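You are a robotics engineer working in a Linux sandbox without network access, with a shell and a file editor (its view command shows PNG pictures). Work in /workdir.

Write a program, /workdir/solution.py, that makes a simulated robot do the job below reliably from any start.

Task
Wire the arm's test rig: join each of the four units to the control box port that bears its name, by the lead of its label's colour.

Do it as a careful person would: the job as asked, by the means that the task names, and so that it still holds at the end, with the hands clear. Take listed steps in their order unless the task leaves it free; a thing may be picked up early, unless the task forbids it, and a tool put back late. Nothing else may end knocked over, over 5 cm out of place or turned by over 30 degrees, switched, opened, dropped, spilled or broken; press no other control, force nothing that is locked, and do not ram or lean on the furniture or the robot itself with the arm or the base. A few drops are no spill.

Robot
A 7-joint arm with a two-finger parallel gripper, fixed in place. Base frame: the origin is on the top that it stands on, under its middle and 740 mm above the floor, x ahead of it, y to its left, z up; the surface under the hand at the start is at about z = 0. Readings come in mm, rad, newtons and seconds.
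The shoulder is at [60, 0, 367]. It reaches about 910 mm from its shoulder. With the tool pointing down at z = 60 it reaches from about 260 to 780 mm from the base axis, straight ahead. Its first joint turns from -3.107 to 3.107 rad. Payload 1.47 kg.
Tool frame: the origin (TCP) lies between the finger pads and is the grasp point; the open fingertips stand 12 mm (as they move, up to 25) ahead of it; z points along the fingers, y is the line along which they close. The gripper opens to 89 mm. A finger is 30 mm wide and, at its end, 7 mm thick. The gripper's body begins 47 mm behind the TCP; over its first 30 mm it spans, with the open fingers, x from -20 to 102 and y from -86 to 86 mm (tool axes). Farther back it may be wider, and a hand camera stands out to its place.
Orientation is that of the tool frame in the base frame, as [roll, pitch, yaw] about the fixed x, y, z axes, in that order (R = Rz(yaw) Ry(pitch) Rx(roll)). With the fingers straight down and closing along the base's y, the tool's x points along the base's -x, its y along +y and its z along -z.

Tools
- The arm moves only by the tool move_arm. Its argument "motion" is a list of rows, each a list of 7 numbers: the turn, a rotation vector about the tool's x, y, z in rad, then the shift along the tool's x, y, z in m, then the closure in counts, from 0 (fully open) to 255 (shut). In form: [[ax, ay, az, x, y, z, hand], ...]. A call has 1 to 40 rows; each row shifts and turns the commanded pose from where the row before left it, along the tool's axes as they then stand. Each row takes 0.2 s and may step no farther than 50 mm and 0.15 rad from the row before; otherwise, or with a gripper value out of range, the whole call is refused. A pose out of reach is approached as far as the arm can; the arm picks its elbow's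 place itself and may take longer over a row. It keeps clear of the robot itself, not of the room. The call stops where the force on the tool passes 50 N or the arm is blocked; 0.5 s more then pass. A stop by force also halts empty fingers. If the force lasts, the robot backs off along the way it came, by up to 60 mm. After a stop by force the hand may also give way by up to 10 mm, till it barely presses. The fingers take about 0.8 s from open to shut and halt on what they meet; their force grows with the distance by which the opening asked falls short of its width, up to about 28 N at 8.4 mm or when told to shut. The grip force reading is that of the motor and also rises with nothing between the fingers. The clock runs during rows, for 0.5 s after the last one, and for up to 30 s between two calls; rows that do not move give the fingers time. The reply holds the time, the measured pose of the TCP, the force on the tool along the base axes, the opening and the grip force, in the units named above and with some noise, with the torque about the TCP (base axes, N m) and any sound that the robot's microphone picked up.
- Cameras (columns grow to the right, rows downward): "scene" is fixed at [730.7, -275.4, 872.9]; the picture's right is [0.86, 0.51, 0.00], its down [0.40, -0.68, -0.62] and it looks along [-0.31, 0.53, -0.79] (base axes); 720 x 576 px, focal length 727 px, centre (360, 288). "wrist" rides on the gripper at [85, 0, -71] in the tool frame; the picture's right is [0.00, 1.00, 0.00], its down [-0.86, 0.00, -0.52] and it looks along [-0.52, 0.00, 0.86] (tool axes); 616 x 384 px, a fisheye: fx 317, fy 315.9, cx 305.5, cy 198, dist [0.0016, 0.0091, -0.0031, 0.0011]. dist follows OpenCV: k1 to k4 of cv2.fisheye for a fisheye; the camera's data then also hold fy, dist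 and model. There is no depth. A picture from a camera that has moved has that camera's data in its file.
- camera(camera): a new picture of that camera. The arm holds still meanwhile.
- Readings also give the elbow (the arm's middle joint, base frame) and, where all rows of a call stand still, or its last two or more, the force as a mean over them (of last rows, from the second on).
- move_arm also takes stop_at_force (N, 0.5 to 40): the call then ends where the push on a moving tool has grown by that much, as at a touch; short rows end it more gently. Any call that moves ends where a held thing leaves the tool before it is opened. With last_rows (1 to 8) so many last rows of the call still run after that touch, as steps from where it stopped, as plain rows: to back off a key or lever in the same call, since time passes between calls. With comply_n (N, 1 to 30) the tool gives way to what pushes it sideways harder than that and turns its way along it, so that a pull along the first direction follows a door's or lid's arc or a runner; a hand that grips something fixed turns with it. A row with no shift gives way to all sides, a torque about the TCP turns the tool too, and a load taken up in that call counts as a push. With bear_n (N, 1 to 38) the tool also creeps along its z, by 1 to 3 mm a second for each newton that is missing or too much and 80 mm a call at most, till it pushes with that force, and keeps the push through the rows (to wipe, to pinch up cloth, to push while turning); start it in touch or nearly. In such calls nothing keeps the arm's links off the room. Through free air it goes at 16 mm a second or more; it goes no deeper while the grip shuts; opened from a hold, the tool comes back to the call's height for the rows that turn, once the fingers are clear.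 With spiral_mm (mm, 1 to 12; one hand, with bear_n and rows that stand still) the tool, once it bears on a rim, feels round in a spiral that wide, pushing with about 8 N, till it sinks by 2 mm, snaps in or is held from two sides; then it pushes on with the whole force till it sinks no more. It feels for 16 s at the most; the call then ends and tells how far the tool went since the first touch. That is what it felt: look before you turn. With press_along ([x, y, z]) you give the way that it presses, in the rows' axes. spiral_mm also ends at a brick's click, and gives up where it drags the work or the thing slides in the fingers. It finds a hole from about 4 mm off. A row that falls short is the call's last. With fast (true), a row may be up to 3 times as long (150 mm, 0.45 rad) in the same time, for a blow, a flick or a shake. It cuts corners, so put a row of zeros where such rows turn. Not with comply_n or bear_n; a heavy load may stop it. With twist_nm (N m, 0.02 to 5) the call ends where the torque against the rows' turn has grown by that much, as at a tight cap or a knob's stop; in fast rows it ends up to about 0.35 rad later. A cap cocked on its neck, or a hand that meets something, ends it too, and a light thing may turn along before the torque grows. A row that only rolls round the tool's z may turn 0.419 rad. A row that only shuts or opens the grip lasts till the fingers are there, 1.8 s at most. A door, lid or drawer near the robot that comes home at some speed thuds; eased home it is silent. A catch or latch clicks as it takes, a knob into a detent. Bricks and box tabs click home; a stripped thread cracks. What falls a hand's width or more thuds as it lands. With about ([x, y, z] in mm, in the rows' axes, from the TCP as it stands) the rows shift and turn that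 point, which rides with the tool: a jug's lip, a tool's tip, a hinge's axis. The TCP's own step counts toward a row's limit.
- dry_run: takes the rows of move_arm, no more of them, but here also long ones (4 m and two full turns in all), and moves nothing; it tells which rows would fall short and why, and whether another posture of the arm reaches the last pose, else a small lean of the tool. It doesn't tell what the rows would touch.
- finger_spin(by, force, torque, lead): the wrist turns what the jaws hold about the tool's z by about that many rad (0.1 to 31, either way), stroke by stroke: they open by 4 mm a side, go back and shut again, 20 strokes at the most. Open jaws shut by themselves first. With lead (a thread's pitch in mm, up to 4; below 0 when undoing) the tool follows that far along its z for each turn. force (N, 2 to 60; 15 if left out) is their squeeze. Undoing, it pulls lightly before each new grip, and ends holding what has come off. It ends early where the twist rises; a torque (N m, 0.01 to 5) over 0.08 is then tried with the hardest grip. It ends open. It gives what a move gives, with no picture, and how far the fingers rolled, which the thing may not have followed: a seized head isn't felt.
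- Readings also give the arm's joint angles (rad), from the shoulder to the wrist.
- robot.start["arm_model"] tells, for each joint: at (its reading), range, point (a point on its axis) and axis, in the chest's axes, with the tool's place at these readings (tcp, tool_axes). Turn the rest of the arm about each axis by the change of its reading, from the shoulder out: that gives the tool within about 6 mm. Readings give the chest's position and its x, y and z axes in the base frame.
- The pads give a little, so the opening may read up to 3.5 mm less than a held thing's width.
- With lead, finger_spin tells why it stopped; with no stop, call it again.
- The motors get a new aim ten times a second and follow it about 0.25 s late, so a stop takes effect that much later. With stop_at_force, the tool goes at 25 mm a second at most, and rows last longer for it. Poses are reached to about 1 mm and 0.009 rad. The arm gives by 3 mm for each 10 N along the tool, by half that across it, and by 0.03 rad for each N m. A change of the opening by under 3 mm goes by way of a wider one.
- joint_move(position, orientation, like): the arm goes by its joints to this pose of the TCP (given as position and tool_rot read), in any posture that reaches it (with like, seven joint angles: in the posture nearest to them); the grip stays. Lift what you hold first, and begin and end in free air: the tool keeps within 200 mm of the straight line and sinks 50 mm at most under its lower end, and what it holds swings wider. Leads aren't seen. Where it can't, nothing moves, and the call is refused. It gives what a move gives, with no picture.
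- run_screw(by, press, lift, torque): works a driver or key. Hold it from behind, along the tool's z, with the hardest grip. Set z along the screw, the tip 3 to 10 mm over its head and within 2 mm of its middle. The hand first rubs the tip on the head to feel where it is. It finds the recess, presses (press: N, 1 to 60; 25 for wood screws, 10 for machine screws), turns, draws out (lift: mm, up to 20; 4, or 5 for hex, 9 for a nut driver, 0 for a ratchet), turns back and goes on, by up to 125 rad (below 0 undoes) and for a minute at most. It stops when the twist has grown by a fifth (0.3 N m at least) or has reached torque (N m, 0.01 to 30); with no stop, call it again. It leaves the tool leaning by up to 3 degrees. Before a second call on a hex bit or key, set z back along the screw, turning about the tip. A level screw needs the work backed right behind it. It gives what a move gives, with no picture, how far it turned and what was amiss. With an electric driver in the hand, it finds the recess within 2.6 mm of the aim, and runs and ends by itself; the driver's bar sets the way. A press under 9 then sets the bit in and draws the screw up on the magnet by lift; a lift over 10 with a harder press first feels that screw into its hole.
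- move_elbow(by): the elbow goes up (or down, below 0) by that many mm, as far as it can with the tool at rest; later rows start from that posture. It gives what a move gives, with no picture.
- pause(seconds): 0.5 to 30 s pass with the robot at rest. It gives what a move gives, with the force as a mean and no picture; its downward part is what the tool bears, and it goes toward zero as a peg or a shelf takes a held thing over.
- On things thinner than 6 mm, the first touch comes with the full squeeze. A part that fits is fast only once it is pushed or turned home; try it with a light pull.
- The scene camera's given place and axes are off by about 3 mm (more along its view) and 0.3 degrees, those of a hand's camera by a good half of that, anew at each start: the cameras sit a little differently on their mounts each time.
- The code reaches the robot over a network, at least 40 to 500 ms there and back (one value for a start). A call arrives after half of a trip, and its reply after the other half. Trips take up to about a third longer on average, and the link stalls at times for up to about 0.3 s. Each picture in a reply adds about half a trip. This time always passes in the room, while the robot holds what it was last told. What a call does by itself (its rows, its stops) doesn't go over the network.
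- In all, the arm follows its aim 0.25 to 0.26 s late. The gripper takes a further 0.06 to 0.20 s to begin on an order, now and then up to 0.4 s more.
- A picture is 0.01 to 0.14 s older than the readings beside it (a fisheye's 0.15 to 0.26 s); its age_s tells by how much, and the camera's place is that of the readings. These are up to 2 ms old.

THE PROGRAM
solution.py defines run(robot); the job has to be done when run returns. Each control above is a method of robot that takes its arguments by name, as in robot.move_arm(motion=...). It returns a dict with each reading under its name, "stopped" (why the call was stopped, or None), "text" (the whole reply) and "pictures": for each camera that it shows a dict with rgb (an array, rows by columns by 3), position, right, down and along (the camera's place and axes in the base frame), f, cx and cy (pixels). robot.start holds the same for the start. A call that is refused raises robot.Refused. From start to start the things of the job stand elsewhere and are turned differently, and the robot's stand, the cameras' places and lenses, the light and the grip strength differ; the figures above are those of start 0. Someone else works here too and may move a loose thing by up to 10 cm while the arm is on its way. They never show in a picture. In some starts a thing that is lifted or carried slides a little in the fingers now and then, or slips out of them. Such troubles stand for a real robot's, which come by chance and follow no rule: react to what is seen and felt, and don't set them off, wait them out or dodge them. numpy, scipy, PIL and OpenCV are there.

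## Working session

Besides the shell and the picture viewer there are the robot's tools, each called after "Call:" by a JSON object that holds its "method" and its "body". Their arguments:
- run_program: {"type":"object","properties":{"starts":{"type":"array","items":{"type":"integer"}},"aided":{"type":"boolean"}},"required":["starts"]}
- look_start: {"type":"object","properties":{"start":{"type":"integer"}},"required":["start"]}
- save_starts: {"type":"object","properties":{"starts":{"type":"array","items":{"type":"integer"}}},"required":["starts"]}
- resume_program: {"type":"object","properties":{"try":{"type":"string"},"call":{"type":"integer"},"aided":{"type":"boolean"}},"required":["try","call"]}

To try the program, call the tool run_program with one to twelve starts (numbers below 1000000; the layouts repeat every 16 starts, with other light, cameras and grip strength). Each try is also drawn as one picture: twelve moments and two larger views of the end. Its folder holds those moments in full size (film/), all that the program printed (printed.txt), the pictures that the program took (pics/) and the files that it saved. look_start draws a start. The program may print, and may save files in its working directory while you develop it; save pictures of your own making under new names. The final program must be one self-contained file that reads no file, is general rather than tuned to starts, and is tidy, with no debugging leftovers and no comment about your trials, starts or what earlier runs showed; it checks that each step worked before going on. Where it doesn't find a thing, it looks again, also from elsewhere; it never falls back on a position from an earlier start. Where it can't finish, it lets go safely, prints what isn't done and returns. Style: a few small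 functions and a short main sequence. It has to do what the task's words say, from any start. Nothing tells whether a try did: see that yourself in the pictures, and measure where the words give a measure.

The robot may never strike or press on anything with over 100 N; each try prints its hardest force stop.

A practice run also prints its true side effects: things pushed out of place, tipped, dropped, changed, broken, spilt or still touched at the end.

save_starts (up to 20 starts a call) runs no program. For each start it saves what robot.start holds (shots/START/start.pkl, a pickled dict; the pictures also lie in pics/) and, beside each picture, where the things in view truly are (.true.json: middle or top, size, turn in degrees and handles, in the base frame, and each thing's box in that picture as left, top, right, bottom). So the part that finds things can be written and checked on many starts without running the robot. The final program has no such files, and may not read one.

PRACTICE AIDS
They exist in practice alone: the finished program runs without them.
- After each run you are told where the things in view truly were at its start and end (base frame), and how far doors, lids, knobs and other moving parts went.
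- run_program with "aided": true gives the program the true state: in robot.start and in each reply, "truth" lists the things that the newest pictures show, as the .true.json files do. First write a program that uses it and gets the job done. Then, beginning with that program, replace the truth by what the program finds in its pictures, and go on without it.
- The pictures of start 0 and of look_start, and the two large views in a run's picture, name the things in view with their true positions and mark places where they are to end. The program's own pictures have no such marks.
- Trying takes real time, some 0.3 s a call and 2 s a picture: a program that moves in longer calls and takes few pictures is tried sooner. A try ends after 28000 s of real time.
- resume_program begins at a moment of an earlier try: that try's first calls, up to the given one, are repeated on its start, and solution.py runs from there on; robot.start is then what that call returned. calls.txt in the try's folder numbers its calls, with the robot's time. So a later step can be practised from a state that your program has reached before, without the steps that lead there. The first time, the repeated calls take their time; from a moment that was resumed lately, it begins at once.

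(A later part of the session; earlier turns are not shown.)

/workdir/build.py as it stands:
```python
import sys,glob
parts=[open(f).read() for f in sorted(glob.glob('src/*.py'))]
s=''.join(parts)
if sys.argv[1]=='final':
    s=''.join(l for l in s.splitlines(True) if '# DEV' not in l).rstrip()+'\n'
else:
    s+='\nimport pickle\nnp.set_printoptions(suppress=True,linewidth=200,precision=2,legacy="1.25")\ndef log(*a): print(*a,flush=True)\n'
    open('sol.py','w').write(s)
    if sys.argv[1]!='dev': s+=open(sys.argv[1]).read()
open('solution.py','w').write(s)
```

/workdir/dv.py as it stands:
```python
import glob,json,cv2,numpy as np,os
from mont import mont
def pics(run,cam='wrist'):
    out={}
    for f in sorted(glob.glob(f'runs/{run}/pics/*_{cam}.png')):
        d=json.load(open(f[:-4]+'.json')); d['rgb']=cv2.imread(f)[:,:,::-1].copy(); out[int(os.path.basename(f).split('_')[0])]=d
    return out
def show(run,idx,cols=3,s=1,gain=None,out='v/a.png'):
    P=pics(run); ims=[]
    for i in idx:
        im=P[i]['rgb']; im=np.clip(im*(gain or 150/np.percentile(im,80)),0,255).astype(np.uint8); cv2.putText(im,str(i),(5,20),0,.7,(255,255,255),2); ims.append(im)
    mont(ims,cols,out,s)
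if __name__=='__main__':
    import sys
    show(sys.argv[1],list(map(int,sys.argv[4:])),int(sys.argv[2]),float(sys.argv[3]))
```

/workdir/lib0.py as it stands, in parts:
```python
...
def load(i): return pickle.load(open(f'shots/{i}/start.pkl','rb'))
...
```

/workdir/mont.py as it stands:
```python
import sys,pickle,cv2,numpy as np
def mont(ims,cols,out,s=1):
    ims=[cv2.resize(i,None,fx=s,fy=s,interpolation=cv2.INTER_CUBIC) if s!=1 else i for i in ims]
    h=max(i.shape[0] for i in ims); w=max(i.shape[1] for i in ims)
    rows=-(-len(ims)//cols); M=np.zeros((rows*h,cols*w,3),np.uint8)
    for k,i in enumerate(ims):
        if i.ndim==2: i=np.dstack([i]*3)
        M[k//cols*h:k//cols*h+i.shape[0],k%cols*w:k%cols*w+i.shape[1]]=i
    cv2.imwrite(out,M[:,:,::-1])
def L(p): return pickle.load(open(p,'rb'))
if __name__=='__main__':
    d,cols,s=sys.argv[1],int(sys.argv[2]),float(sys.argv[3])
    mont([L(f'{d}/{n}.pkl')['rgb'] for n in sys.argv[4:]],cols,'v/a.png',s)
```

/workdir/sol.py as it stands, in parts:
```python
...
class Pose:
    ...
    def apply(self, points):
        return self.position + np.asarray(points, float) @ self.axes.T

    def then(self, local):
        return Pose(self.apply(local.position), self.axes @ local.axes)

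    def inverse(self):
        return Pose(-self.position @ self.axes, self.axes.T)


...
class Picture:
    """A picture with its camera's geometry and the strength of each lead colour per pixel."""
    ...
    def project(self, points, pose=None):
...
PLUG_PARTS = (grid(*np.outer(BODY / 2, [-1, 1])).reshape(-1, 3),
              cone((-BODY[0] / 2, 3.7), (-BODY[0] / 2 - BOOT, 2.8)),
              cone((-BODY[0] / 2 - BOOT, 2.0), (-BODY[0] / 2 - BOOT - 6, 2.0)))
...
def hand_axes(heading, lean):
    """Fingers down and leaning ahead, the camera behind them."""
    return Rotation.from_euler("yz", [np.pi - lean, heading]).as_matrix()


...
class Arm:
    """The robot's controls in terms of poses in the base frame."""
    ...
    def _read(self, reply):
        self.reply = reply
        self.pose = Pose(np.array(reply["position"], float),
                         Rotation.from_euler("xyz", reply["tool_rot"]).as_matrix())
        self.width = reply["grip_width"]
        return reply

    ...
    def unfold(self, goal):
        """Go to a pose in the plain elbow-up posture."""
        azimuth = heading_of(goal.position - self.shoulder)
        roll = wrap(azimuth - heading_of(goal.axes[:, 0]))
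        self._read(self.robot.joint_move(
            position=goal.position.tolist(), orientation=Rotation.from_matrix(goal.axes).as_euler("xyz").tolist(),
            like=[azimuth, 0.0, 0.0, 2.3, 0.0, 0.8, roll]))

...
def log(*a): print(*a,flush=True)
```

Call:
{"method": "run_program", "body": {"starts": [0]}}

```text
start 0: the program ran to its end; ended at 1209 s after 587 calls; force stops 0; side effects: none; picture: runs/008_start0/film.png
truly, at the start (base frame, mm): red lead middle [361.0, 157.0, 4.0]; red plug middle [303.0, 277.0, 8.0], turned -15.0 degrees; red plug middle [390.0, 253.0, 8.0], turned -15.0 degrees; blue lead middle [315.0, 56.0, 4.0]; blue plug middle [264.0, 164.0, 8.0], turned 2.0 degrees; blue plug middle [354.0, 169.0, 8.0], turned 4.0 degrees; yellow lead middle [697.0, 84.0, 3.0]; yellow plug middle [740.0, 198.0, 8.0], turned 1.0 degrees; yellow plug middle [650.0, 196.0, 8.0], turned 1.0 degrees; green lead middle [496.0, 114.0, 3.0]; green plug middle [565.0, 213.0, 8.0], turned -13.0 degrees; green plug middle [478.0, 233.0, 8.0], turned -13.0 degrees
truly, at the end (base frame, mm): red lead middle [328.0, 229.0, 22.0]; red plug middle [195.0, 322.0, 45.0], turned 0.0 degrees; red plug middle [428.0, 322.0, 45.0], turned 0.0 degrees; blue lead middle [290.0, 88.0, 3.0]; blue plug middle [237.0, 199.0, 8.0], turned 0.0 degrees; blue plug middle [340.0, 198.0, 8.0], turned 10.0 degrees; yellow lead middle [697.0, 84.0, 3.0]; yellow plug middle [740.0, 198.0, 8.0], turned 1.0 degrees; yellow plug middle [650.0, 196.0, 8.0], turned 1.0 degrees; green lead middle [505.0, 112.0, 3.0]; green plug middle [565.0, 213.0, 8.0], turned -13.0 degrees; green plug middle [480.0, 234.0, 8.0], turned -3.0 degrees
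.   23.27]
      fit blue [237.4  200.52] 92.0 [(0.72, 4), (0.67, 0)]
      fit blue [339.26 198.28] 102.0 [(0.72, 4), (0.68, 0)]
      fit yellow [739.83 194.94] 86.6 [(0.76, 4), (0.69, 0)]
      fit yellow [649.92 192.9 ] 88.6 [(0.77, 4), (0.71, 0)]
      fit green [480.05 231.88] 85.7 [(0.74, 4), (0.69, 0)]
      fit green [565.22 210.43] 74.3 [(0.67, 0), (0.7, 4)]
step 1134.1 [('blue', [237.0, 201.0], 92, 0, 165), ('yellow', [650.0, 193.0], 89, 0, -66), ('yellow', [740.0, 195.0], 87, 0, -165), ('green', [565.0, 210.0], 74, 0, -255), ('green', [480.0, 232.0], 86, 0, -22), ('blue', [339.0, 198.0], 102, 29, 66)]
  try blue [237.4  200.52]
   dry every row is in reach
      fit blue [237.76 199.82] 91.4 [(0.84, 4), (0.74, 0)]
      fit blue [237.73 199.31] 90.6 [(0.82, 4), (0.77, 0)]
   crowding 0 0
   stopped stopped in row 8: the force on the tool changed by as much as was asked; the commanded pose now lies on the ro [238.5 188.5  28.2] [-0.8, -1.1, 0.8]
   down [0.66 0.13 0.67] [-0.8, -1.1, 0.8]
   shut 16.0 28.2 [-0.5, 0.4, 0.6]
      held [ 2.  -1.5] 0.612 at0 0.588 free [ 4.  -2.5] 0.628 [(0.6526838, array([-3.32, -1.66]))] [-5.27  0.   22.89]
      fit blue [236.97 198.6 ] 92.0 [(0.73, 4), (0.68, 0)]
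      fit blue [339.52 196.73] 102.0 [(0.7, 4), (0.66, 0)]
      fit yellow [739.83 194.51] 86.8 [(0.75, 4), (0.69, 0)]
      fit yellow [649.98 192.47] 88.6 [(0.77, 4), (0.7, 0)]
      fit green [479.95 231.41] 86.3 [(0.73, 4), (0.69, 0)]
      fit green [565.07 209.86] 74.3 [(0.66, 0), (0.69, 4)]
step 1170.4 [('blue', [237.0, 199.0], 92, 0, 165), ('yellow', [650.0, 192.0], 89, 0, -66), ('yellow', [740.0, 195.0], 87, 0, -165), ('green', [565.0, 210.0], 74, 0, -255), ('green', [480.0, 231.0], 86, 0, -22), ('blue', [340.0, 197.0], 102, 33, 66)]
  try blue [236.97 198.6 ]
   dry every row is in reach
      fit blue [236.77 198.68] 92.0 [(0.84, 4), (0.74, 0)]
      fit blue [237.23 198.08] 90.6 [(0.82, 4), (0.77, 0)]
   crowding 0 0
   stopped stopped in row 8: the force on the tool changed by as much as was asked; the commanded pose now lies on the ro [239.  186.1  27.9] [-0.4, -0.3, 0.6]
   down [ 1.66 -1.04  0.37] [-0.4, -0.3, 0.6]
   shut 15.9 28.2 [0.6, 0.0, 1.1]
      held [ 2.  -1.5] 0.604 at0 0.574 free [ 4. -3.] 0.621 [(0.6476392, array([-3.3 , -2.47]))] [-6.17  0.   23.12]
   stopped stopped in row 6: the force on the tool changed by as much as was asked; the commanded pose now lies on the ro [237.5 184.7  28.5] [-0.9, -1.2, 3.7]
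filled 2 1208.2
```

```bash
cd /workdir && grep -v "      fit" runs/008_start0/printed.txt | cut -c1-260 | head -70; ls runs/008_start0/pics | head -60 | tr '\n' ' '
```

```text
unfolded [0.239, -0.014, -0.23, 2.29, 0.337, 0.89, 1.353] 3.2 None
holes [[-167.3, -165.4, -163.1], [-66.2, -64.1, -62.2], [-23.2, -21.3, -19.0, -17.3], [19.7, 21.7, 23.4, 25.8], [64.5, 66.4, 68.2, 70.7], [165.4, 167.0, 168.9]] 23
holes [[-254.6, -254.4], [-166.9, -166.5, -165.2, -164.9, -162.7, -162.3], [-67.1, -65.6, -65.5, -63.8, -63.3, -61.9, -61.4], [-24.2, -22.5, -22.3, -20.7, -20.7, -18.8, -18.3, -17.2, -16.6], [20.3, 20.7, 22.3, 22.4, 24.0, 24.3, 26.0, 26.6, 27.5], [65.2, 65.5, 
fit [-0.05  0.33  2.18  0.05  1.08  1.08] rms 0.14 [449.7 333.7   0. ] 90.0 [[0.0, -255.0], [0.0, -165.0], [-0.0, -66.0], [-0.0, -21.9], [-0.0, 22.1], [-0.0, 66.0], [0.0, 165.0], [-0.0, 255.0]] [132, 18, 18, 131, 130, 37, 36, 129]
tints [0.74 0.92 0.09 0.07 0.06 0.08 0.61 0.77] [0 1 6 7] [3 2 1 0] likeness [[0.0, 0.8, 0.05, 0.0], [0.95, 0.0, 0.0, 0.35], [0.37, 0.0, 0.0, 0.95], [0.0, 0.08, 0.82, 0.0]]
step 49.0 [('red', [302.0, 275.0], 79, 0, 255), ('red', [389.0, 251.0], 76, 0, 22), ('blue', [353.0, 168.0], 95, 0, 66), ('blue', [263.0, 163.0], 94, 0, 165), ('yellow', [650.0, 193.0], 89, 0, -66), ('yellow', [740.0, 195.0], 88, 0, -165), ('green', [565.0, 21
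  try red [301.89 275.23]
   dry every row is in reach
   crowding 0 0
   stopped stopped in row 8: the force on the tool changed by as much as was asked; the commanded pose now lies on the ro [298.6 260.1  28.3] [0.0, -0.6, 0.8]
   down [-0.96 -1.99  0.77] [0.0, -0.6, 0.8]
   shut 16.2 28.4 [0.9, -0.1, 1.0]
      held [ 2. -1.] 0.617 at0 0.597 free [ 4. -2.] 0.634 [(0.67244637, array([-4.09,  0.  ]))] [-7.08 -0.   23.64]
step 84.7 [('red', [386.0, 257.0], 53, 0, 22), ('red', [235.0, 226.0], 82, 0, 255), ('yellow', [649.0, 193.0], 89, 0, -66), ('yellow', [739.0, 195.0], 89, 0, -165), ('green', [565.0, 210.0], 74, 0, -255), ('green', [476.0, 231.0], 79, 0, -22), ('blue', [352.0,
  try red [386.06 257.25]
   dry every row is in reach
   crowding 0 0
   stopped stopped in row 8: the force on the tool changed by as much as was asked; the commanded pose now lies on the ro [379.5 247.   28. ] [-0.1, 0.0, 1.1]
   down [ 0.22 -0.37  0.47] [-0.1, 0.0, 1.1]
   shut 16.2 28.0 [-0.6, 0.4, 0.2]
      held [ 2.  -1.5] 0.742 at0 0.712 free [ 4.  -2.5] 0.753 [(0.7542912, array([-2.49, -1.66]))] [-5.52  0.   22.83]
   aim [-18.31   0.13  -0.34]
   stopped stopped in row 16: the force on the tool changed by as much as was asked; the commanded pose now lies on the r [428.  307.8  65.9] [-0.5, -1.2, -0.1]
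   pushed -1.3 snap [ 1.29 -0.36 -1.24] [-0.5, -1.2, -0.1] 16.2 122.7
      seat red 1.5 0.82
step 130.8 [('red', [223.0, 219.0], 89, 0, 255), ('blue', [352.0, 168.0], 104, 0, 66), ('yellow', [650.0, 192.0], 89, 0, -66), ('yellow', [740.0, 194.0], 87, 0, -165), ('green', [565.0, 210.0], 74, 0, -255), ('green', [477.0, 231.0], 79, 0, -22), ('blue', [265
  try red [222.71 219.34]
   dry every row is in reach
   crowding 0 0
   stopped stopped in row 8: the force on the tool changed by as much as was asked; the commanded pose now lies on the ro [222.  208.   28.1] [0.2, -0.3, 0.7]
   down [-0.3   0.8   0.57] [0.2, -0.3, 0.7]
   shut 16.1 27.9 [0.4, -0.2, 1.0]
      held [ 2.  -0.5] 0.615 at0 0.592 free [ 4. -2.] 0.635 [(0.643442, array([-4.2,  0. ]))] [-3.57 -0.   22.58]
   stopped stopped in row 6: the force on the tool changed by as much as was asked; the commanded pose now lies on the ro [238.1 210.5  29.2] [0.3, -0.5, 1.2]
step 175.0 [('red', [226.0, 228.0], 113, 0, 255), ('blue', [382.0, 168.0], 98, 4, 66), ('blue', [266.0, 168.0], 99, 19, 165), ('yellow', [650.0, 193.0], 89, 0, -66), ('yellow', [740.0, 195.0], 87, 0, -165), ('green', [565.0, 210.0], 75, 0, -255), ('green', [47
  try red [225.81 227.52]
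   dry every row is in reach
   crowding 0 0
   stopped stopped in row 8: the force on the tool changed by as much as was asked; the commanded pose now lies on the ro [229.7 215.4  28.2] [-0.4, 0.2, 0.3]
   down [-1.06 -0.84  0.67] [-0.4, 0.2, 0.3]
   shut 16.0 27.3 [-0.6, -0.5, 1.0]
      held [ 2.  -1.5] 0.537 at0 0.512 free [ 4.  -2.5] 0.552 [(0.5496142, array([-3.31, -0.83]))] [-5.68 -0.   22.95]
step 213.6 [('red', [292.0, 213.0], 96, 0, 255), ('blue', [266.0, 167.0], 99, 0, 165), ('yellow', [650.0, 193.0], 89, 0, -66), ('yellow', [740.0, 195.0], 87, 0, -165), ('green', [565.0, 210.0], 74, 0, -255), ('blue', [440.0, 154.0], 74, 45, 66), ('green', [478
  try red [291.86 212.85]
   dry every row is in reach
   crowding 0 0
   stopped stopped in row 8: the force on the tool changed by as much as was asked; the commanded pose now lies on the ro [292.6 199.7  28.1] [0.3, -1.2, 2.7]
   down [-0.36 -0.81  0.57] [0.3, -1.2, 2.7]
   shut 15.9 27.5 [-0.6, -0.3, 1.8]
      held [ 3.  -1.5] 0.748 at0 0.718 free [ 4. -2.] 0.754 [(0.7895041, array([-3.3 , -0.82]))] [-6.32  0.   23.1 ]
   stopped stopped in row 6: the force on the tool changed by as much as was asked; the commanded pose now lies on the ro [309.4 197.5  30.1] [0.2, -0.1, 0.0]
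step 252.6 [('red', [304.0, 216.0], 97, 0, 255), ('blue', [266.0, 167.0], 99, 0, 165), ('yellow', [649.0, 192.0], 90, 0, -66), ('yellow', [739.0, 195.0], 87, 0, -165), ('green', [565.0, 210.0], 74, 0, -255), ('blue', [448.0, 154.0], 66, 56, 66), ('green', [478
  try red [303.68 216.41]
   dry every row is in reach
   crowding 0 0
   stopped stopped in row 8: the force on the tool changed by as much as was asked; the commanded pose now lies on the ro [304.2 203.9  28.2] [-0.1, 0.1, 2.4]
   down [-1.06 -0.23  0.67] [-0.1, 0.1, 2.4]
   shut 16.0 28.1 [-0.4, 0.3, 0.9]
      held [ 2.  -1.5] 0.632 at0 0.607 free [ 4.  -2.5] 0.654 [(0.6705939, array([-4.16, -0.83]))] [-4.9  -0.   22.83]
   stopped stopped in row 6: the force on the tool changed by as much as was asked; the commanded pose now lies on the ro [310.4 199.   28.5] [1.1, 0.2, 0.7]
step 289.4 [('red', [305.0, 216.0], 95, 0, 255), ('blue', [266.0, 167.0], 99, 0, 165), ('yellow', [650.0, 193.0], 89, 0, -66), ('yellow', [740.0, 195.0], 87, 0, -165), ('green', [565.0, 210.0], 74, 0, -255), ('blue', [453.0, 151.0], 66, 65, 66), ('green', [479
  try red [305.14 215.52]
   dry every row is in reach
   crowding 0 0
   stopped stopped in row 8: the force on the tool changed by as much as was asked; the commanded pose now lies on the ro [306.  202.7  28.3] [0.0, 0.0, 1.7]
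   down [-0.03 -0.41  0.77] [0.0, 0.0, 1.7]
   shut 16.1 27.7 [0.8, 0.2, -0.1]
      held [1. 0.] 0.654 at0 0.643 free [ 4. -2.] 0.68 [(0.70929, array([-4.14, -0.83]))] [-5.55 -0.   23.07]
step 325.7 [('red', [305.0, 215.0], 96, 0, 255), ('blue', [266.0, 167.0], 98, 0, 165), ('yellow', [650.0, 193.0], 89, 0, -66), ('yellow', [740.0, 194.0], 89, 0, -165), ('green', [565.0, 210.0], 74, 0, -22), ('blue', [452.0, 152.0], 66, 66, 66)]
  try red [304.79 214.71]
000_scene.json 000_scene.png 000_wrist.json 000_wrist.png 003_wrist.json 003_wrist.png 006_wrist.json 006_wrist.png 009_wrist.json 009_wrist.png 011_wrist.json 011_wrist.png 014_wrist.json 014_wrist.png 016_wrist.json 016_wrist.png 019_wrist.json 019_wrist.png 021_wrist.json 021_wrist.png 024_wrist.json 024_wrist.png 026_wrist.json 026_wrist.png 029_wrist.json 029_wrist.png 031_wrist.json 031_wrist.png 035_wrist.json 035_wrist.png 039_wrist.json 039_wrist.png 042_wrist.json 042_wrist.png 048_wrist.json 048_wrist.png 057_wrist.json 057_wrist.png 061_wrist.json 061_wrist.png 064_wrist.json 064_wrist.png 073_wrist.json 073_wrist.png 083_wrist.json 083_wrist.png 086_wrist.json 086_wrist.png 090_wrist.json 090_wrist.png 092_wrist.json 092_wrist.png 103_wrist.json 103_wrist.png 112_wrist.json 112_wrist.png 116_wrist.json 116_wrist.png 118_wrist.json 118_wrist.png 
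```

View /workdir/runs/008_start0/film.png

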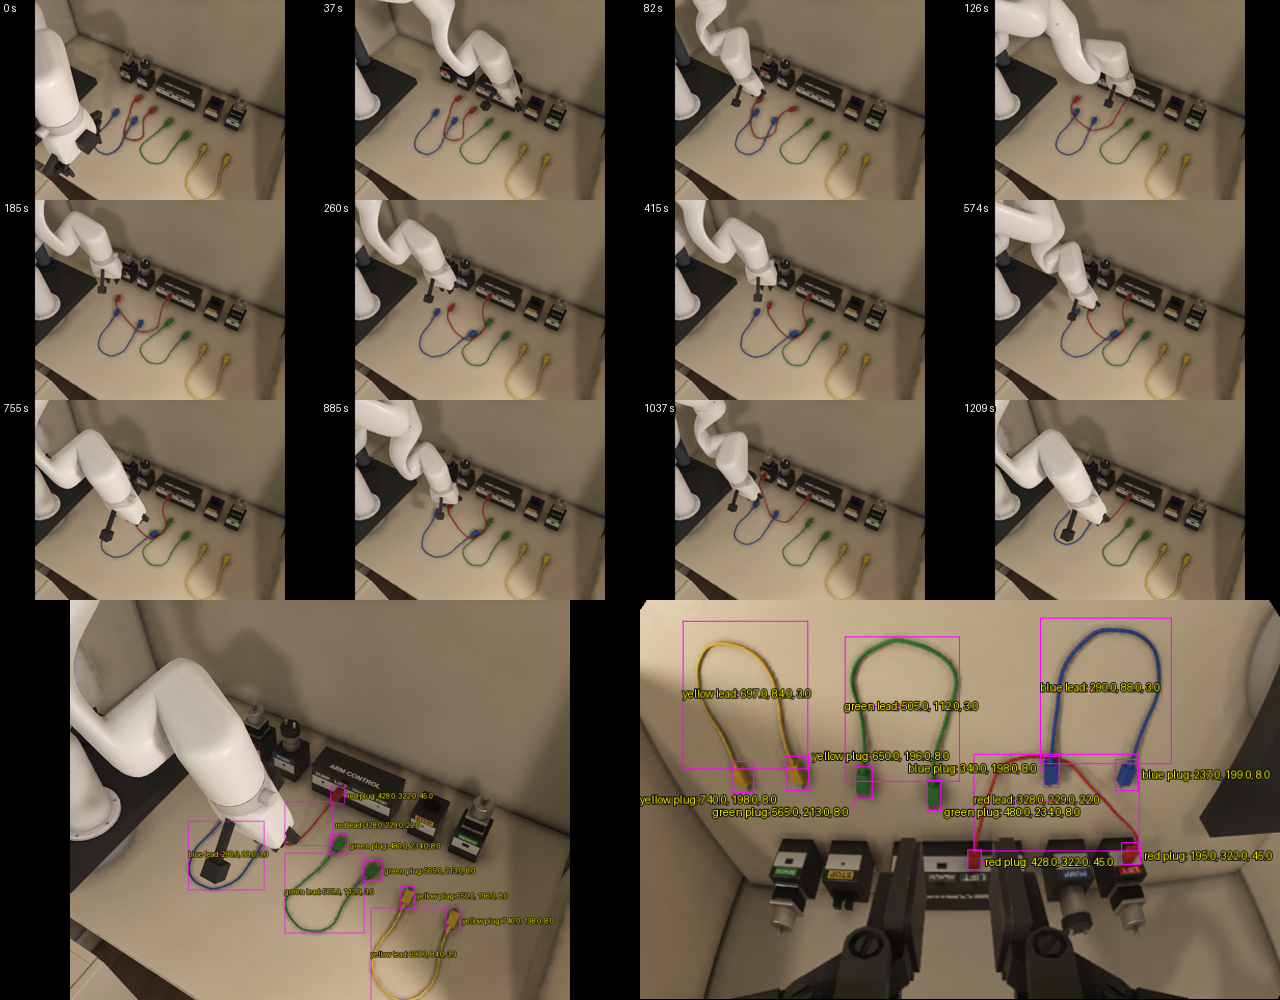

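```bash
cd /workdir && python3 dv.py 008_start0 3 0.9 39 42 48 64 73 83 3 9 16
```

```text
(no output)
```

View /workdir/v/a.png

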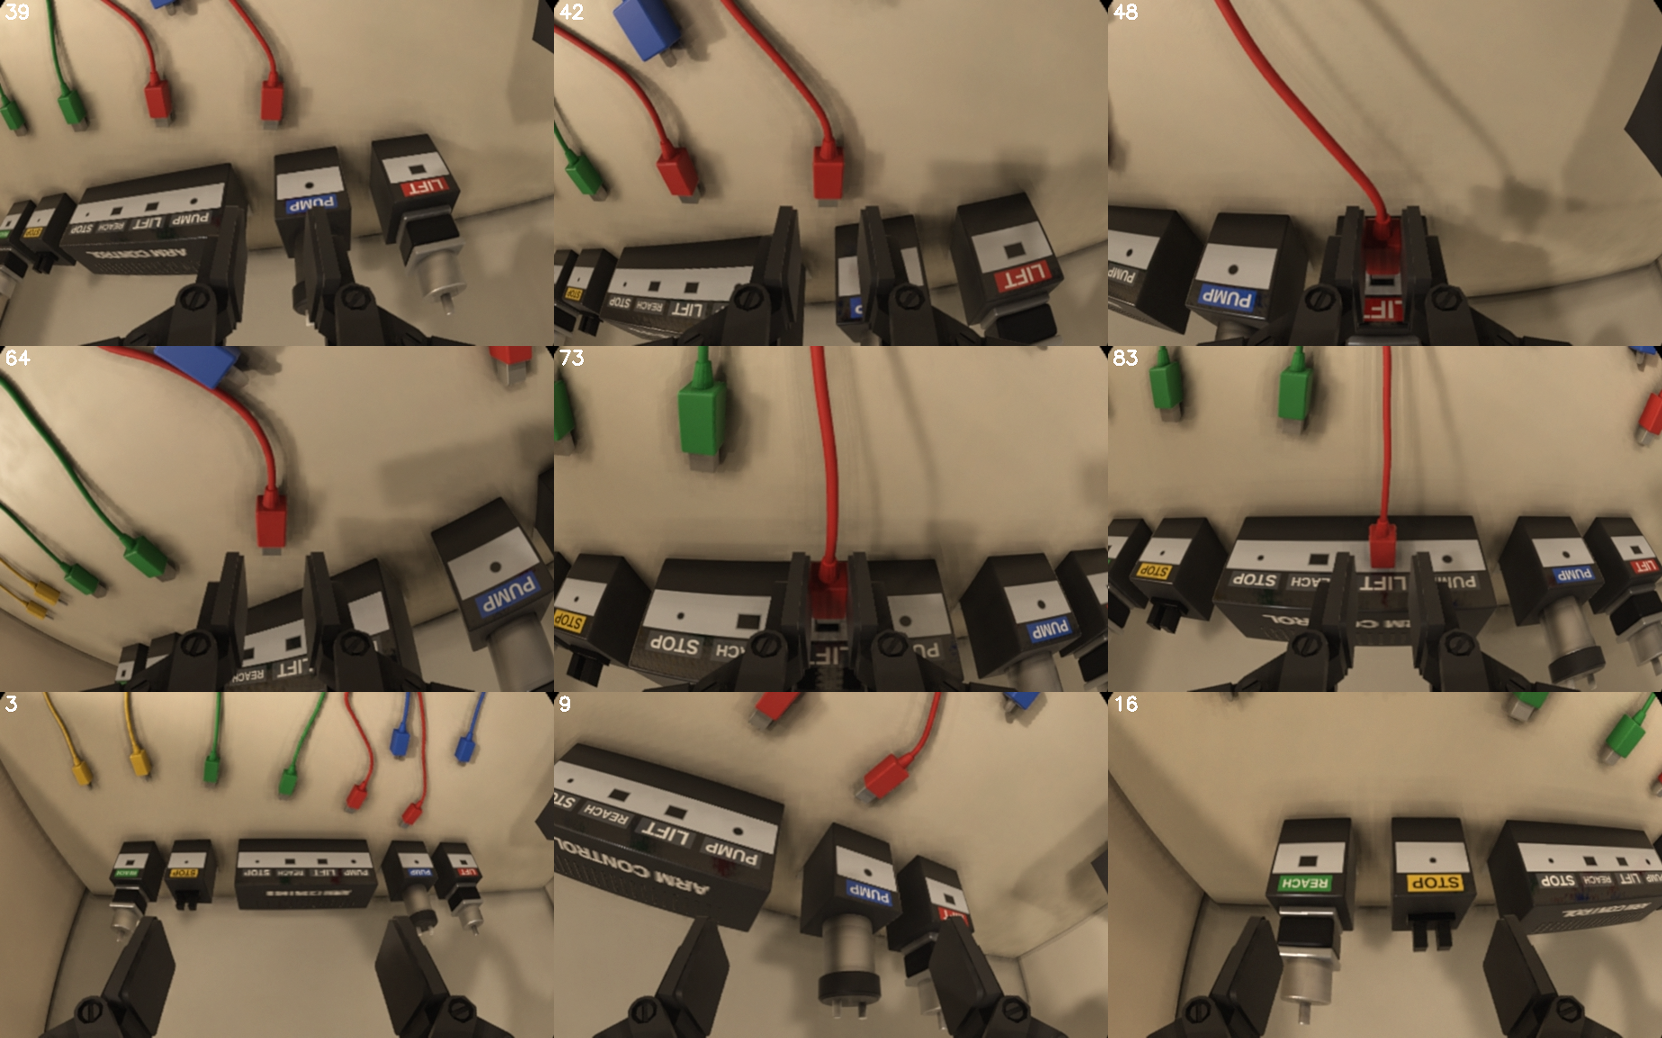

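```bash
cd /workdir && grep -n -B1 -A1 "held" runs/008_start0/printed.txt | grep held | cut -c1-200 | tail -24; cat runs/008_start0/calls.txt | sed -n 40,90p | cut -c1-150; cat runs/008_start0/pics/073_wrist.json
```

```text
133:      held [1. 0.] 0.654 at0 0.643 free [ 4. -2.] 0.68 [(0.70929, array([-4.14, -0.83]))] [-5.55 -0.   23.07]
150:      held [ 2.  -1.5] 0.62 at0 0.598 free [ 4. -2.] 0.638 [(0.65732443, array([-4.14, -0.83]))] [-5.7   0.   23.01]
167:      held [ 2.  -1.5] 0.644 at0 0.623 free [ 4.  -2.5] 0.662 [(0.68604594, array([-4.16, -0.83]))] [-4.99 -0.   22.82]
184:      held [ 2.  -1.5] 0.639 at0 0.615 free [ 4.  -2.5] 0.663 [(0.68202347, array([-4.14, -0.83]))] [-5.32 -0.   23.3 ]
202:      held [ 2.  -1.5] 0.624 at0 0.597 free [ 4.  -2.5] 0.643 [(0.65632933, array([-4.15, -0.83]))] [-5.44  0.   22.84]
219:      held [ 2.  -1.5] 0.613 at0 0.589 free [ 4.  -2.5] 0.635 [(0.65143245, array([-4.16, -0.83]))] [-4.8  -0.   22.78]
237:      held [ 3.  -1.5] 0.699 at0 0.672 free [ 4. -2.] 0.706 [(0.7461573, array([-3.29, -0.82]))] [-6.41 -0.   23.36]
255:      held [ 2. -1.] 0.656 at0 0.638 free [ 4. -2.] 0.673 [(0.69510233, array([-4.17,  0.  ]))] [-4.46 -0.   22.94]
273:      held [ 2.  -1.5] 0.611 at0 0.584 free [ 4.  -2.5] 0.627 [(0.6486328, array([-4.12, -0.82]))] [-6.37 -0.   23.23]
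290:      held [1. 0.] 0.675 at0 0.662 free [ 4. -2.] 0.704 [(0.7282242, array([-4.14,  0.  ]))] [-5.61 -0.   23.04]
307:      held [1. 0.] 0.618 at0 0.607 free [ 4. -2.] 0.644 [(0.671152, array([-4.14,  0.  ]))] [-5.61 -0.   22.98]
324:      held [ 2.  -1.5] 0.658 at0 0.634 free [ 4.  -2.5] 0.675 [(0.69739723, array([-4.14, -0.83]))] [-5.7   0.   23.06]
342:      held [ 2. -1.] 0.63 at0 0.612 free [ 4.  -2.5] 0.656 [(0.67281854, array([-4.16, -1.67]))] [-4.54 -0.   22.96]
360:      held [ 2.  -1.5] 0.661 at0 0.639 free [ 4.  -2.5] 0.679 [(0.7069329, array([-4.16, -0.83]))] [-4.78  0.   22.79]
377:      held [ 2.  -1.5] 0.613 at0 0.585 free [ 4.  -2.5] 0.631 [(0.64960766, array([-4.14, -0.83]))] [-5.49  0.   22.94]
395:      held [ 2.  -1.5] 0.719 at0 0.696 free [ 4.  -2.5] 0.732 [(0.77584666, array([-4.13, -0.83]))] [-5.91  0.   23.07]
415:      held [ 2.  -1.5] 0.62 at0 0.595 free [ 4.  -2.5] 0.636 [(0.65828, array([-3.3 , -1.65]))] [-5.89  0.   23.19]
432:      held [ 2.  -1.5] 0.641 at0 0.618 free [ 4.  -2.5] 0.657 [(0.66653496, array([-2.5 , -1.66]))] [-4.72  0.   22.96]
449:      held [ 2.  -1.5] 0.629 at0 0.608 free [ 4.  -2.5] 0.65 [(0.6633294, array([-3.32, -1.66]))] [-4.96 -0.   22.97]
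466:      held [ 2.  -1.5] 0.608 at0 0.581 free [ 4.  -2.5] 0.625 [(0.6420959, array([-3.32, -1.66]))] [-5.31  0.   22.87]
482:      held [ 2. -1.] 0.645 at0 0.626 free [ 4. -2.] 0.665 [(0.68674207, array([-3.3,  0. ]))] [-6.26 -0.   23.04]
498:      held [ 2. -1.] 0.614 at0 0.597 free [ 4. -2.] 0.63 [(0.6523965, array([-3.29,  0.  ]))] [-6.56  0.   23.27]
514:      held [ 2.  -1.5] 0.612 at0 0.588 free [ 4.  -2.5] 0.628 [(0.6526838, array([-3.32, -1.66]))] [-5.27  0.   22.89]
530:      held [ 2.  -1.5] 0.604 at0 0.574 free [ 4. -3.] 0.621 [(0.6476392, array([-3.3 , -2.47]))] [-6.17  0.   23.12]
40 77.7 s move_arm
41 79.1 s move_arm
42 80.4 s move_arm
43 81.4 s move_arm
44 84.7 s move_arm
45 85.0 s camera
46 92.1 s dry_run
47 94.9 s move_arm
48 95.3 s camera
49 98.4 s move_arm
50 98.6 s camera
51 101.2 s move_arm
52 102.4 s move_arm
53 103.6 s move_arm
54 106.1 s move_arm
55 107.6 s move_arm
56 112.2 s move_arm
57 112.5 s camera
58 115.0 s move_arm
59 116.2 s move_arm
60 117.4 s move_arm
61 118.6 s move_arm
62 122.7 s move_arm
63 123.9 s move_arm
64 125.5 s move_arm
65 125.9 s camera
66 127.7 s move_arm
67 130.8 s move_arm
68 131.2 s camera
69 137.6 s dry_run
70 141.4 s move_arm
71 141.7 s camera
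72 145.0 s move_arm
73 145.3 s camera
74 147.7 s move_arm
75 149.0 s move_arm
76 150.2 s move_arm
77 151.5 s move_arm
78 152.7 s move_arm
79 155.3 s move_arm
80 157.1 s move_arm
81 160.5 s move_arm
82 160.8 s camera
83 165.7 s move_arm
84 168.0 s move_arm
85 169.4 s move_arm
86 170.6 s move_arm
87 171.6 s move_arm
88 175.0 s move_arm
89 175.3 s camera
90 181.6 s dry_run
{"position": [425.6, 185.9, 111.1], "right": [-1.0, 0.0059, 0.0007], "down": [0.0046, 0.6931, 0.7209], "along": [0.0037, 0.7209, -0.6931], "f": 317.0, "cx": 305.5, "cy": 198.0, "fy": 315.9, "dist": [0.0016, 0.0091, -0.0031, 0.0011], "model": "fisheye", "age_s": 0.221}
```

```bash
cd /workdir && cat > t5.py <<'E'
from sol import *; from dv import *
P=pics('008_start0'); err=[-0.05,0.33,2.18,0.05,1.08,1.08]
E=Pose(np.array(err[:3]),Rotation.from_rotvec(np.array(err[3:])/500).as_matrix())
from lib0 import load
st=load(0); a=Pose(np.array(st['position']),Rotation.from_euler('xyz',st['tool_rot']).as_matrix()); mount=a.inverse().then(Picture(st['pictures']['wrist']).pose); print(mount)
ims=[]
last=sorted(P)[-3]
for i,h in ((48,[-7.08,0,23.64]),(73,[-5.52,0,22.83]),(last+0,[-6.17,0,23.12])):
    if i==last: i=[k for k in sorted(P)][-2]
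    p=Picture(P[i]); p.tool=p.pose.then(mount.inverse()); p.pose=p.pose.then(E)
    held=Pose(np.array(h),hand_axes(0,.26).T)
    for lay in (0,1):
        src=np.clip(P[i]['rgb']*2.,0,255).astype(np.uint8) if lay==0 else np.uint8(np.dstack([np.maximum(p.colour['red'],p.colour['blue'])]*3).clip(0,1)*255)
        im=cv2.resize(src[200:350,245:365],None,fx=4,fy=4,interpolation=cv2.INTER_CUBIC)
        for part in PLUG_PARTS[:2]:
            for q in p.project(p.tool.then(held).apply(part)): cv2.circle(im,tuple(np.int32((q-[245,200]+.5)*4)),2,(0,255,0),-1)
        ims.append(im)
mont(ims[::2]+ims[1::2],3,'v/a.png')
E
python3 t5.py
```

```text
Pose(position=array([ 85.4 ,  -0.99, -69.6 ]), axes=array([[-0.  , -0.86, -0.52],
       [ 1.  , -0.  ,  0.  ],
       [-0.  , -0.52,  0.86]]))
```

View /workdir/v/a.png

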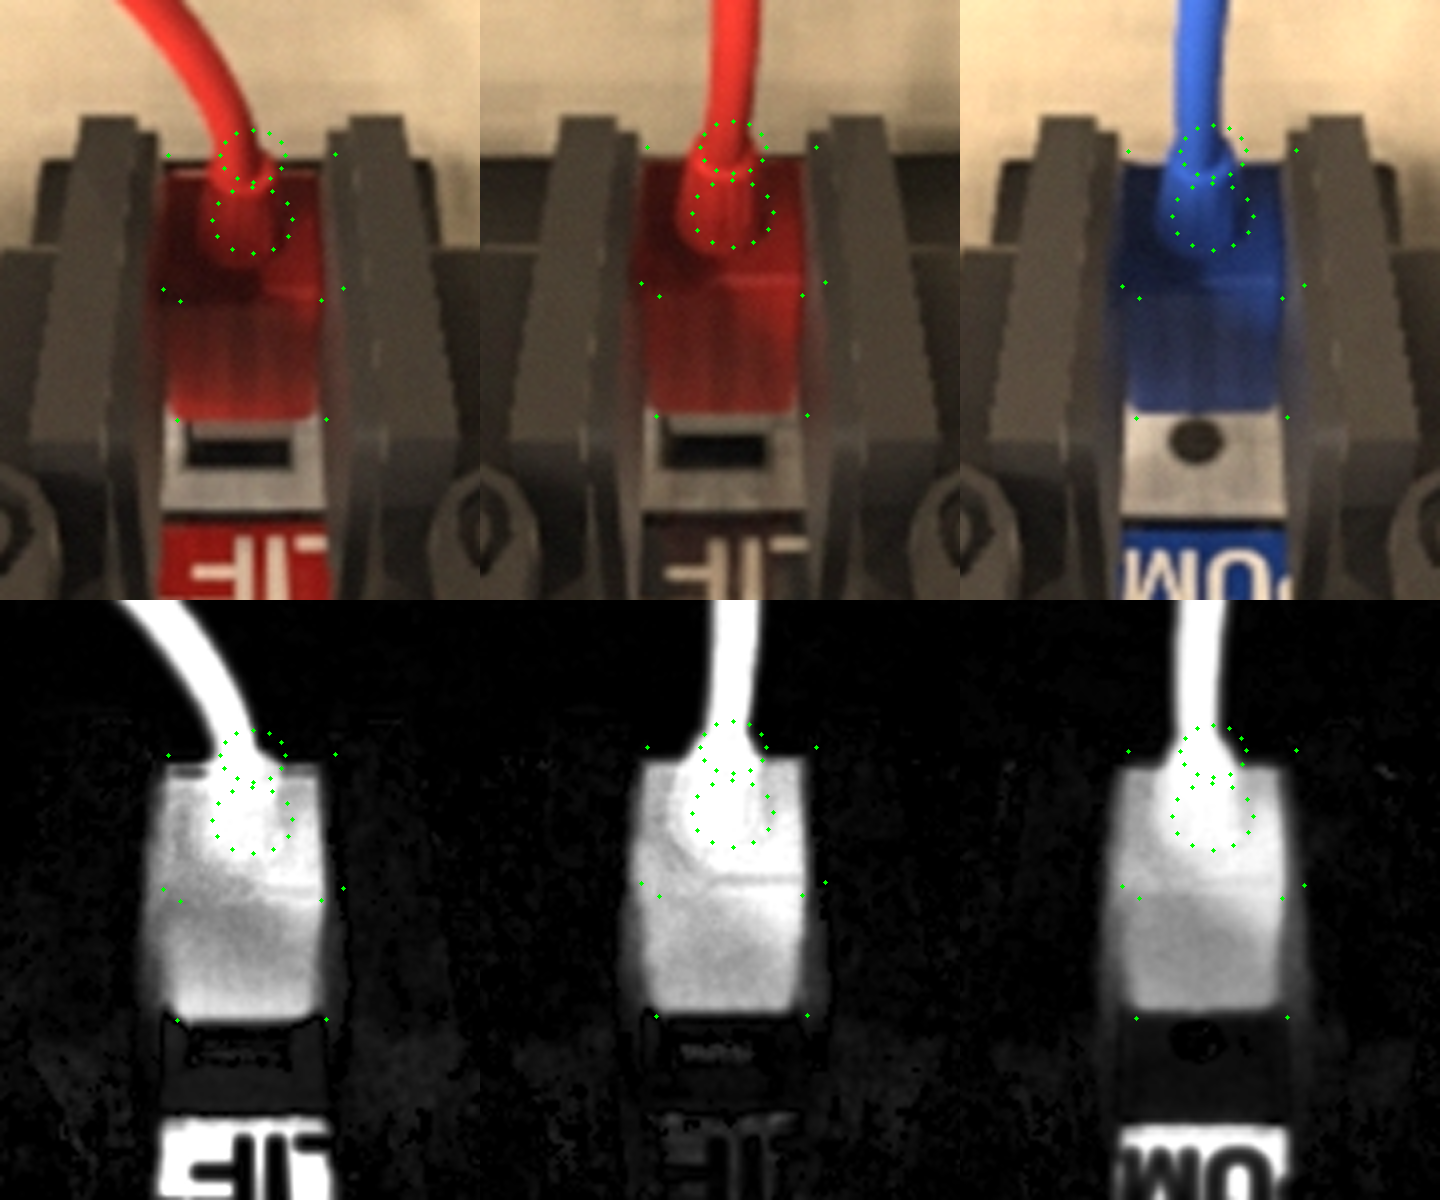

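```bash
cd /workdir && cat > t6.py <<'E'
from sol import *; from lib0 import load
for i in list(range(0,20)):
    st=load(i); a=Pose(np.array(st['position']),Rotation.from_euler('xyz',st['tool_rot']).as_matrix()); w=st['pictures']['wrist']
    m=a.inverse().then(Pose(np.array(w['position']),np.column_stack([w['right'],w['down'],w['along']])))
    print(i,m.position,m.axes[:,2]*100,w['f'],w['cx'],w['cy'],st['position'],w['position'])
E
python3 t6.py; cat start0/pics/000_wrist.json
```

```text
0 [ 85.4   -0.99 -69.6 ] [-51.74   0.05  85.57] 317.0 305.5 198.0 [441.3, -135.5, 329.8] [ 355.9 -136.4  399.4]
1 [ 84.     1.12 -69.7 ] [-51.67   0.07  85.62] 317.0 305.5 198.0 [440.8, -142.4, 360.5] [ 356.8 -141.2  430.2]
2 [ 86.     0.69 -69.8 ] [-51.67  -0.07  85.61] 317.0 305.5 198.0 [367.7, 134.6, 294.5] [281.7 135.3 364.3]
3 [ 84.9   -0.89 -69.7 ] [-51.91  -0.03  85.47] 317.0 305.5 198.0 [450.5, 250.5, 331.6] [365.6 249.6 401.3]
4 [ 85.6    1.49 -69.6 ] [-51.71  -0.11  85.59] 317.0 305.5 198.0 [506.0, 7.1, 335.8] [420.4   8.7 405.4]
5 [ 83.9    0.58 -69.9 ] [-51.67  -0.2   85.62] 317.0 305.5 198.0 [439.2, -146.1, 336.1] [ 355.3 -145.5  406. ]
6 [ 85.56   0.94 -70.07] [-51.66   0.09  85.62] 317.0 305.5 198.0 [322.2, -222.5, 347.3] [ 236.5 -221.5  417.2]
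7 [ 84.3    0.24 -70.1 ] [-51.75  -0.04  85.57] 317.0 305.5 198.0 [328.0, 144.0, 357.9] [243.7 144.3 428. ]
8 [ 85.8    1.12 -69.4 ] [-51.7    0.06  85.59] 317.0 305.5 198.0 [481.0, 226.0, 274.6] [395.2 227.2 344. ]
9 [ 84.3   -1.29 -69.9 ] [-51.73  -0.25  85.58] 317.0 305.5 198.0 [30.9, -425.6, 307.7] [ -53.4 -426.9  377.6]
10 [ 83.96  -0.06 -70.17] [-51.66   0.13  85.62] 317.0 305.5 198.0 [464.4, 263.9, 317.8] [380.3 264.  387.8]
11 [ 84.7    1.29 -69.9 ] [-51.92  -0.23  85.47] 317.0 305.5 198.0 [456.4, -77.2, 380.1] [371.7 -76.  450. ]
12 [ 85.3    1.88 -69.5 ] [-51.74   0.14  85.57] 317.0 305.5 198.0 [299.5, 339.8, 314.4] [214.2 341.6 383.9]
13 [ 86.3   -0.38 -69.6 ] [-51.66   0.2   85.63] 317.0 305.5 198.0 [150.6, 371.9, 280.5] [ 64.3 371.6 350.1]
14 [ 86.7    0.08 -69.9 ] [-51.75  -0.15  85.56] 317.0 305.5 198.0 [319.1, -394.5, 301.0] [ 232.4 -394.5  370.9]
15 [ 83.3   -0.76 -69.6 ] [-51.73   0.01  85.58] 317.0 305.5 198.0 [279.3, 339.7, 293.8] [196.  339.  363.4]
16 [ 86.    -0.98 -69.8 ] [-51.74   0.25  85.57] 317.0 305.5 198.0 [369.8, 129.0, 297.5] [283.8 128.1 367.3]
17 [ 83.6   -0.07 -69.9 ] [-51.78   0.23  85.55] 317.0 305.5 198.0 [460.5, 44.6, 376.4] [376.9  44.7 446.3]
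18 [ 83.96  -0.96 -69.87] [-51.74   0.02  85.56] 317.0 305.5 198.0 [399.3, -7.4, 357.7] [315.2  -8.2 427.4]
19 [ 84.3    1.01 -70.1 ] [-51.73   0.05  85.58] 317.0 305.5 198.0 [445.1, -127.8, 379.2] [ 360.8 -126.8  449.3]
{"position": [355.9, -136.4, 399.4], "right": [0.0011, 1.0, 0.0003], "down": [0.8557, -0.0011, 0.5174], "along": [0.5174, -0.0003, -0.8557], "f": 317.0, "cx": 305.5, "cy": 198.0, "fy": 315.9, "dist": [0.0016, 0.0091, -0.0031, 0.0011], "model": "fisheye", "age_s": 0.237}
```

```bash
cd /workdir && cat > t6.py <<'E'
from sol import *; from lib0 import load; from mont import mont
ims=[]
for i in [0,1,2,3,4,9,12,15]:
    st=load(i); w=st['pictures']['wrist']; im=np.asarray(w['rgb']); im=np.clip(im*(150/np.percentile(im,80)),0,255).astype(np.uint8)
    c=np.hstack([im[235:384,60:190],im[235:384,420:550]]); c=cv2.resize(c,None,fx=1.6,fy=1.6,interpolation=cv2.INTER_CUBIC)
    for x in (30,170,246,386): cv2.line(c,(x,0),(x,300),(0,255,0),1)
    for y in (25,190): cv2.line(c,(0,y),(600,y),(0,255,0),1)
    cv2.putText(c,str(i),(5,20),0,.7,(255,0,0),2); ims.append(c); print(i,st['grip_width'])
mont(ims,4,'v/a.png')
E
python3 t6.py
```

```text
0 88.9
1 88.9
2 88.6
3 89.1
4 88.7
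9 88.7
12 89.0
15 89.1
```

View /workdir/v/a.png

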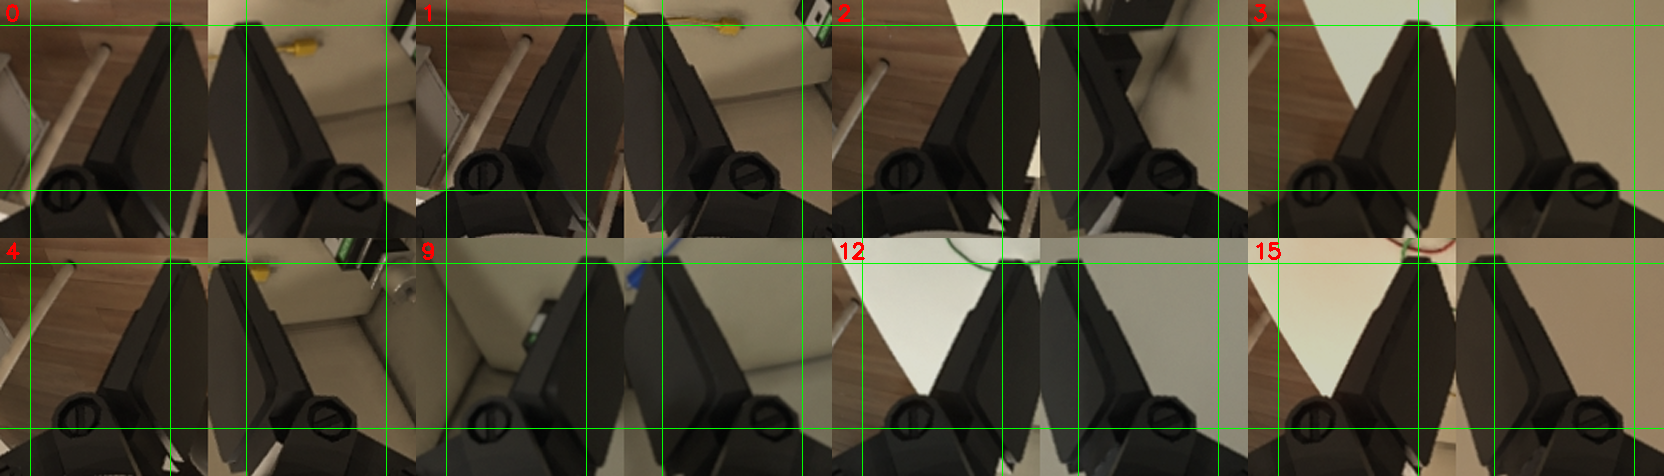

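```bash
cd /workdir && cat > x2.py <<'E'

def run(robot):
    arm=Arm(robot); log(arm.mount.position, robot.start['position'], robot.start['text'][:600])
    def chk():
        r=robot.pause(seconds=1.5); arm._read(r); r2=robot.pause(seconds=.5); r3=robot.pause(seconds=.5)
        w=robot.camera(camera='wrist')['pictures']['wrist']; c=Pose(np.array(w['position']),np.column_stack([w['right'],w['down'],w['along']]))
        m=arm.pose.inverse().then(c); log(r['position'],r2['position'],r3['position'],r['tool_rot'],m.position,m.axes[:,2]*100,m.axes[:,0]*100)
    chk()
    for p,h in (([450,0,300],0),([450,100,250],1.57),([300,200,250],1.57),([600,100,250],1.57),([450,0,300],3.0)):
        arm.unfold(Pose(np.array(p,float),hand_axes(h,.26))) if h else arm.unfold(Pose(np.array(p,float),hand_axes(0.3,.26))); chk()
E
python3 build.py x2.py
```

```text
(no output)
```

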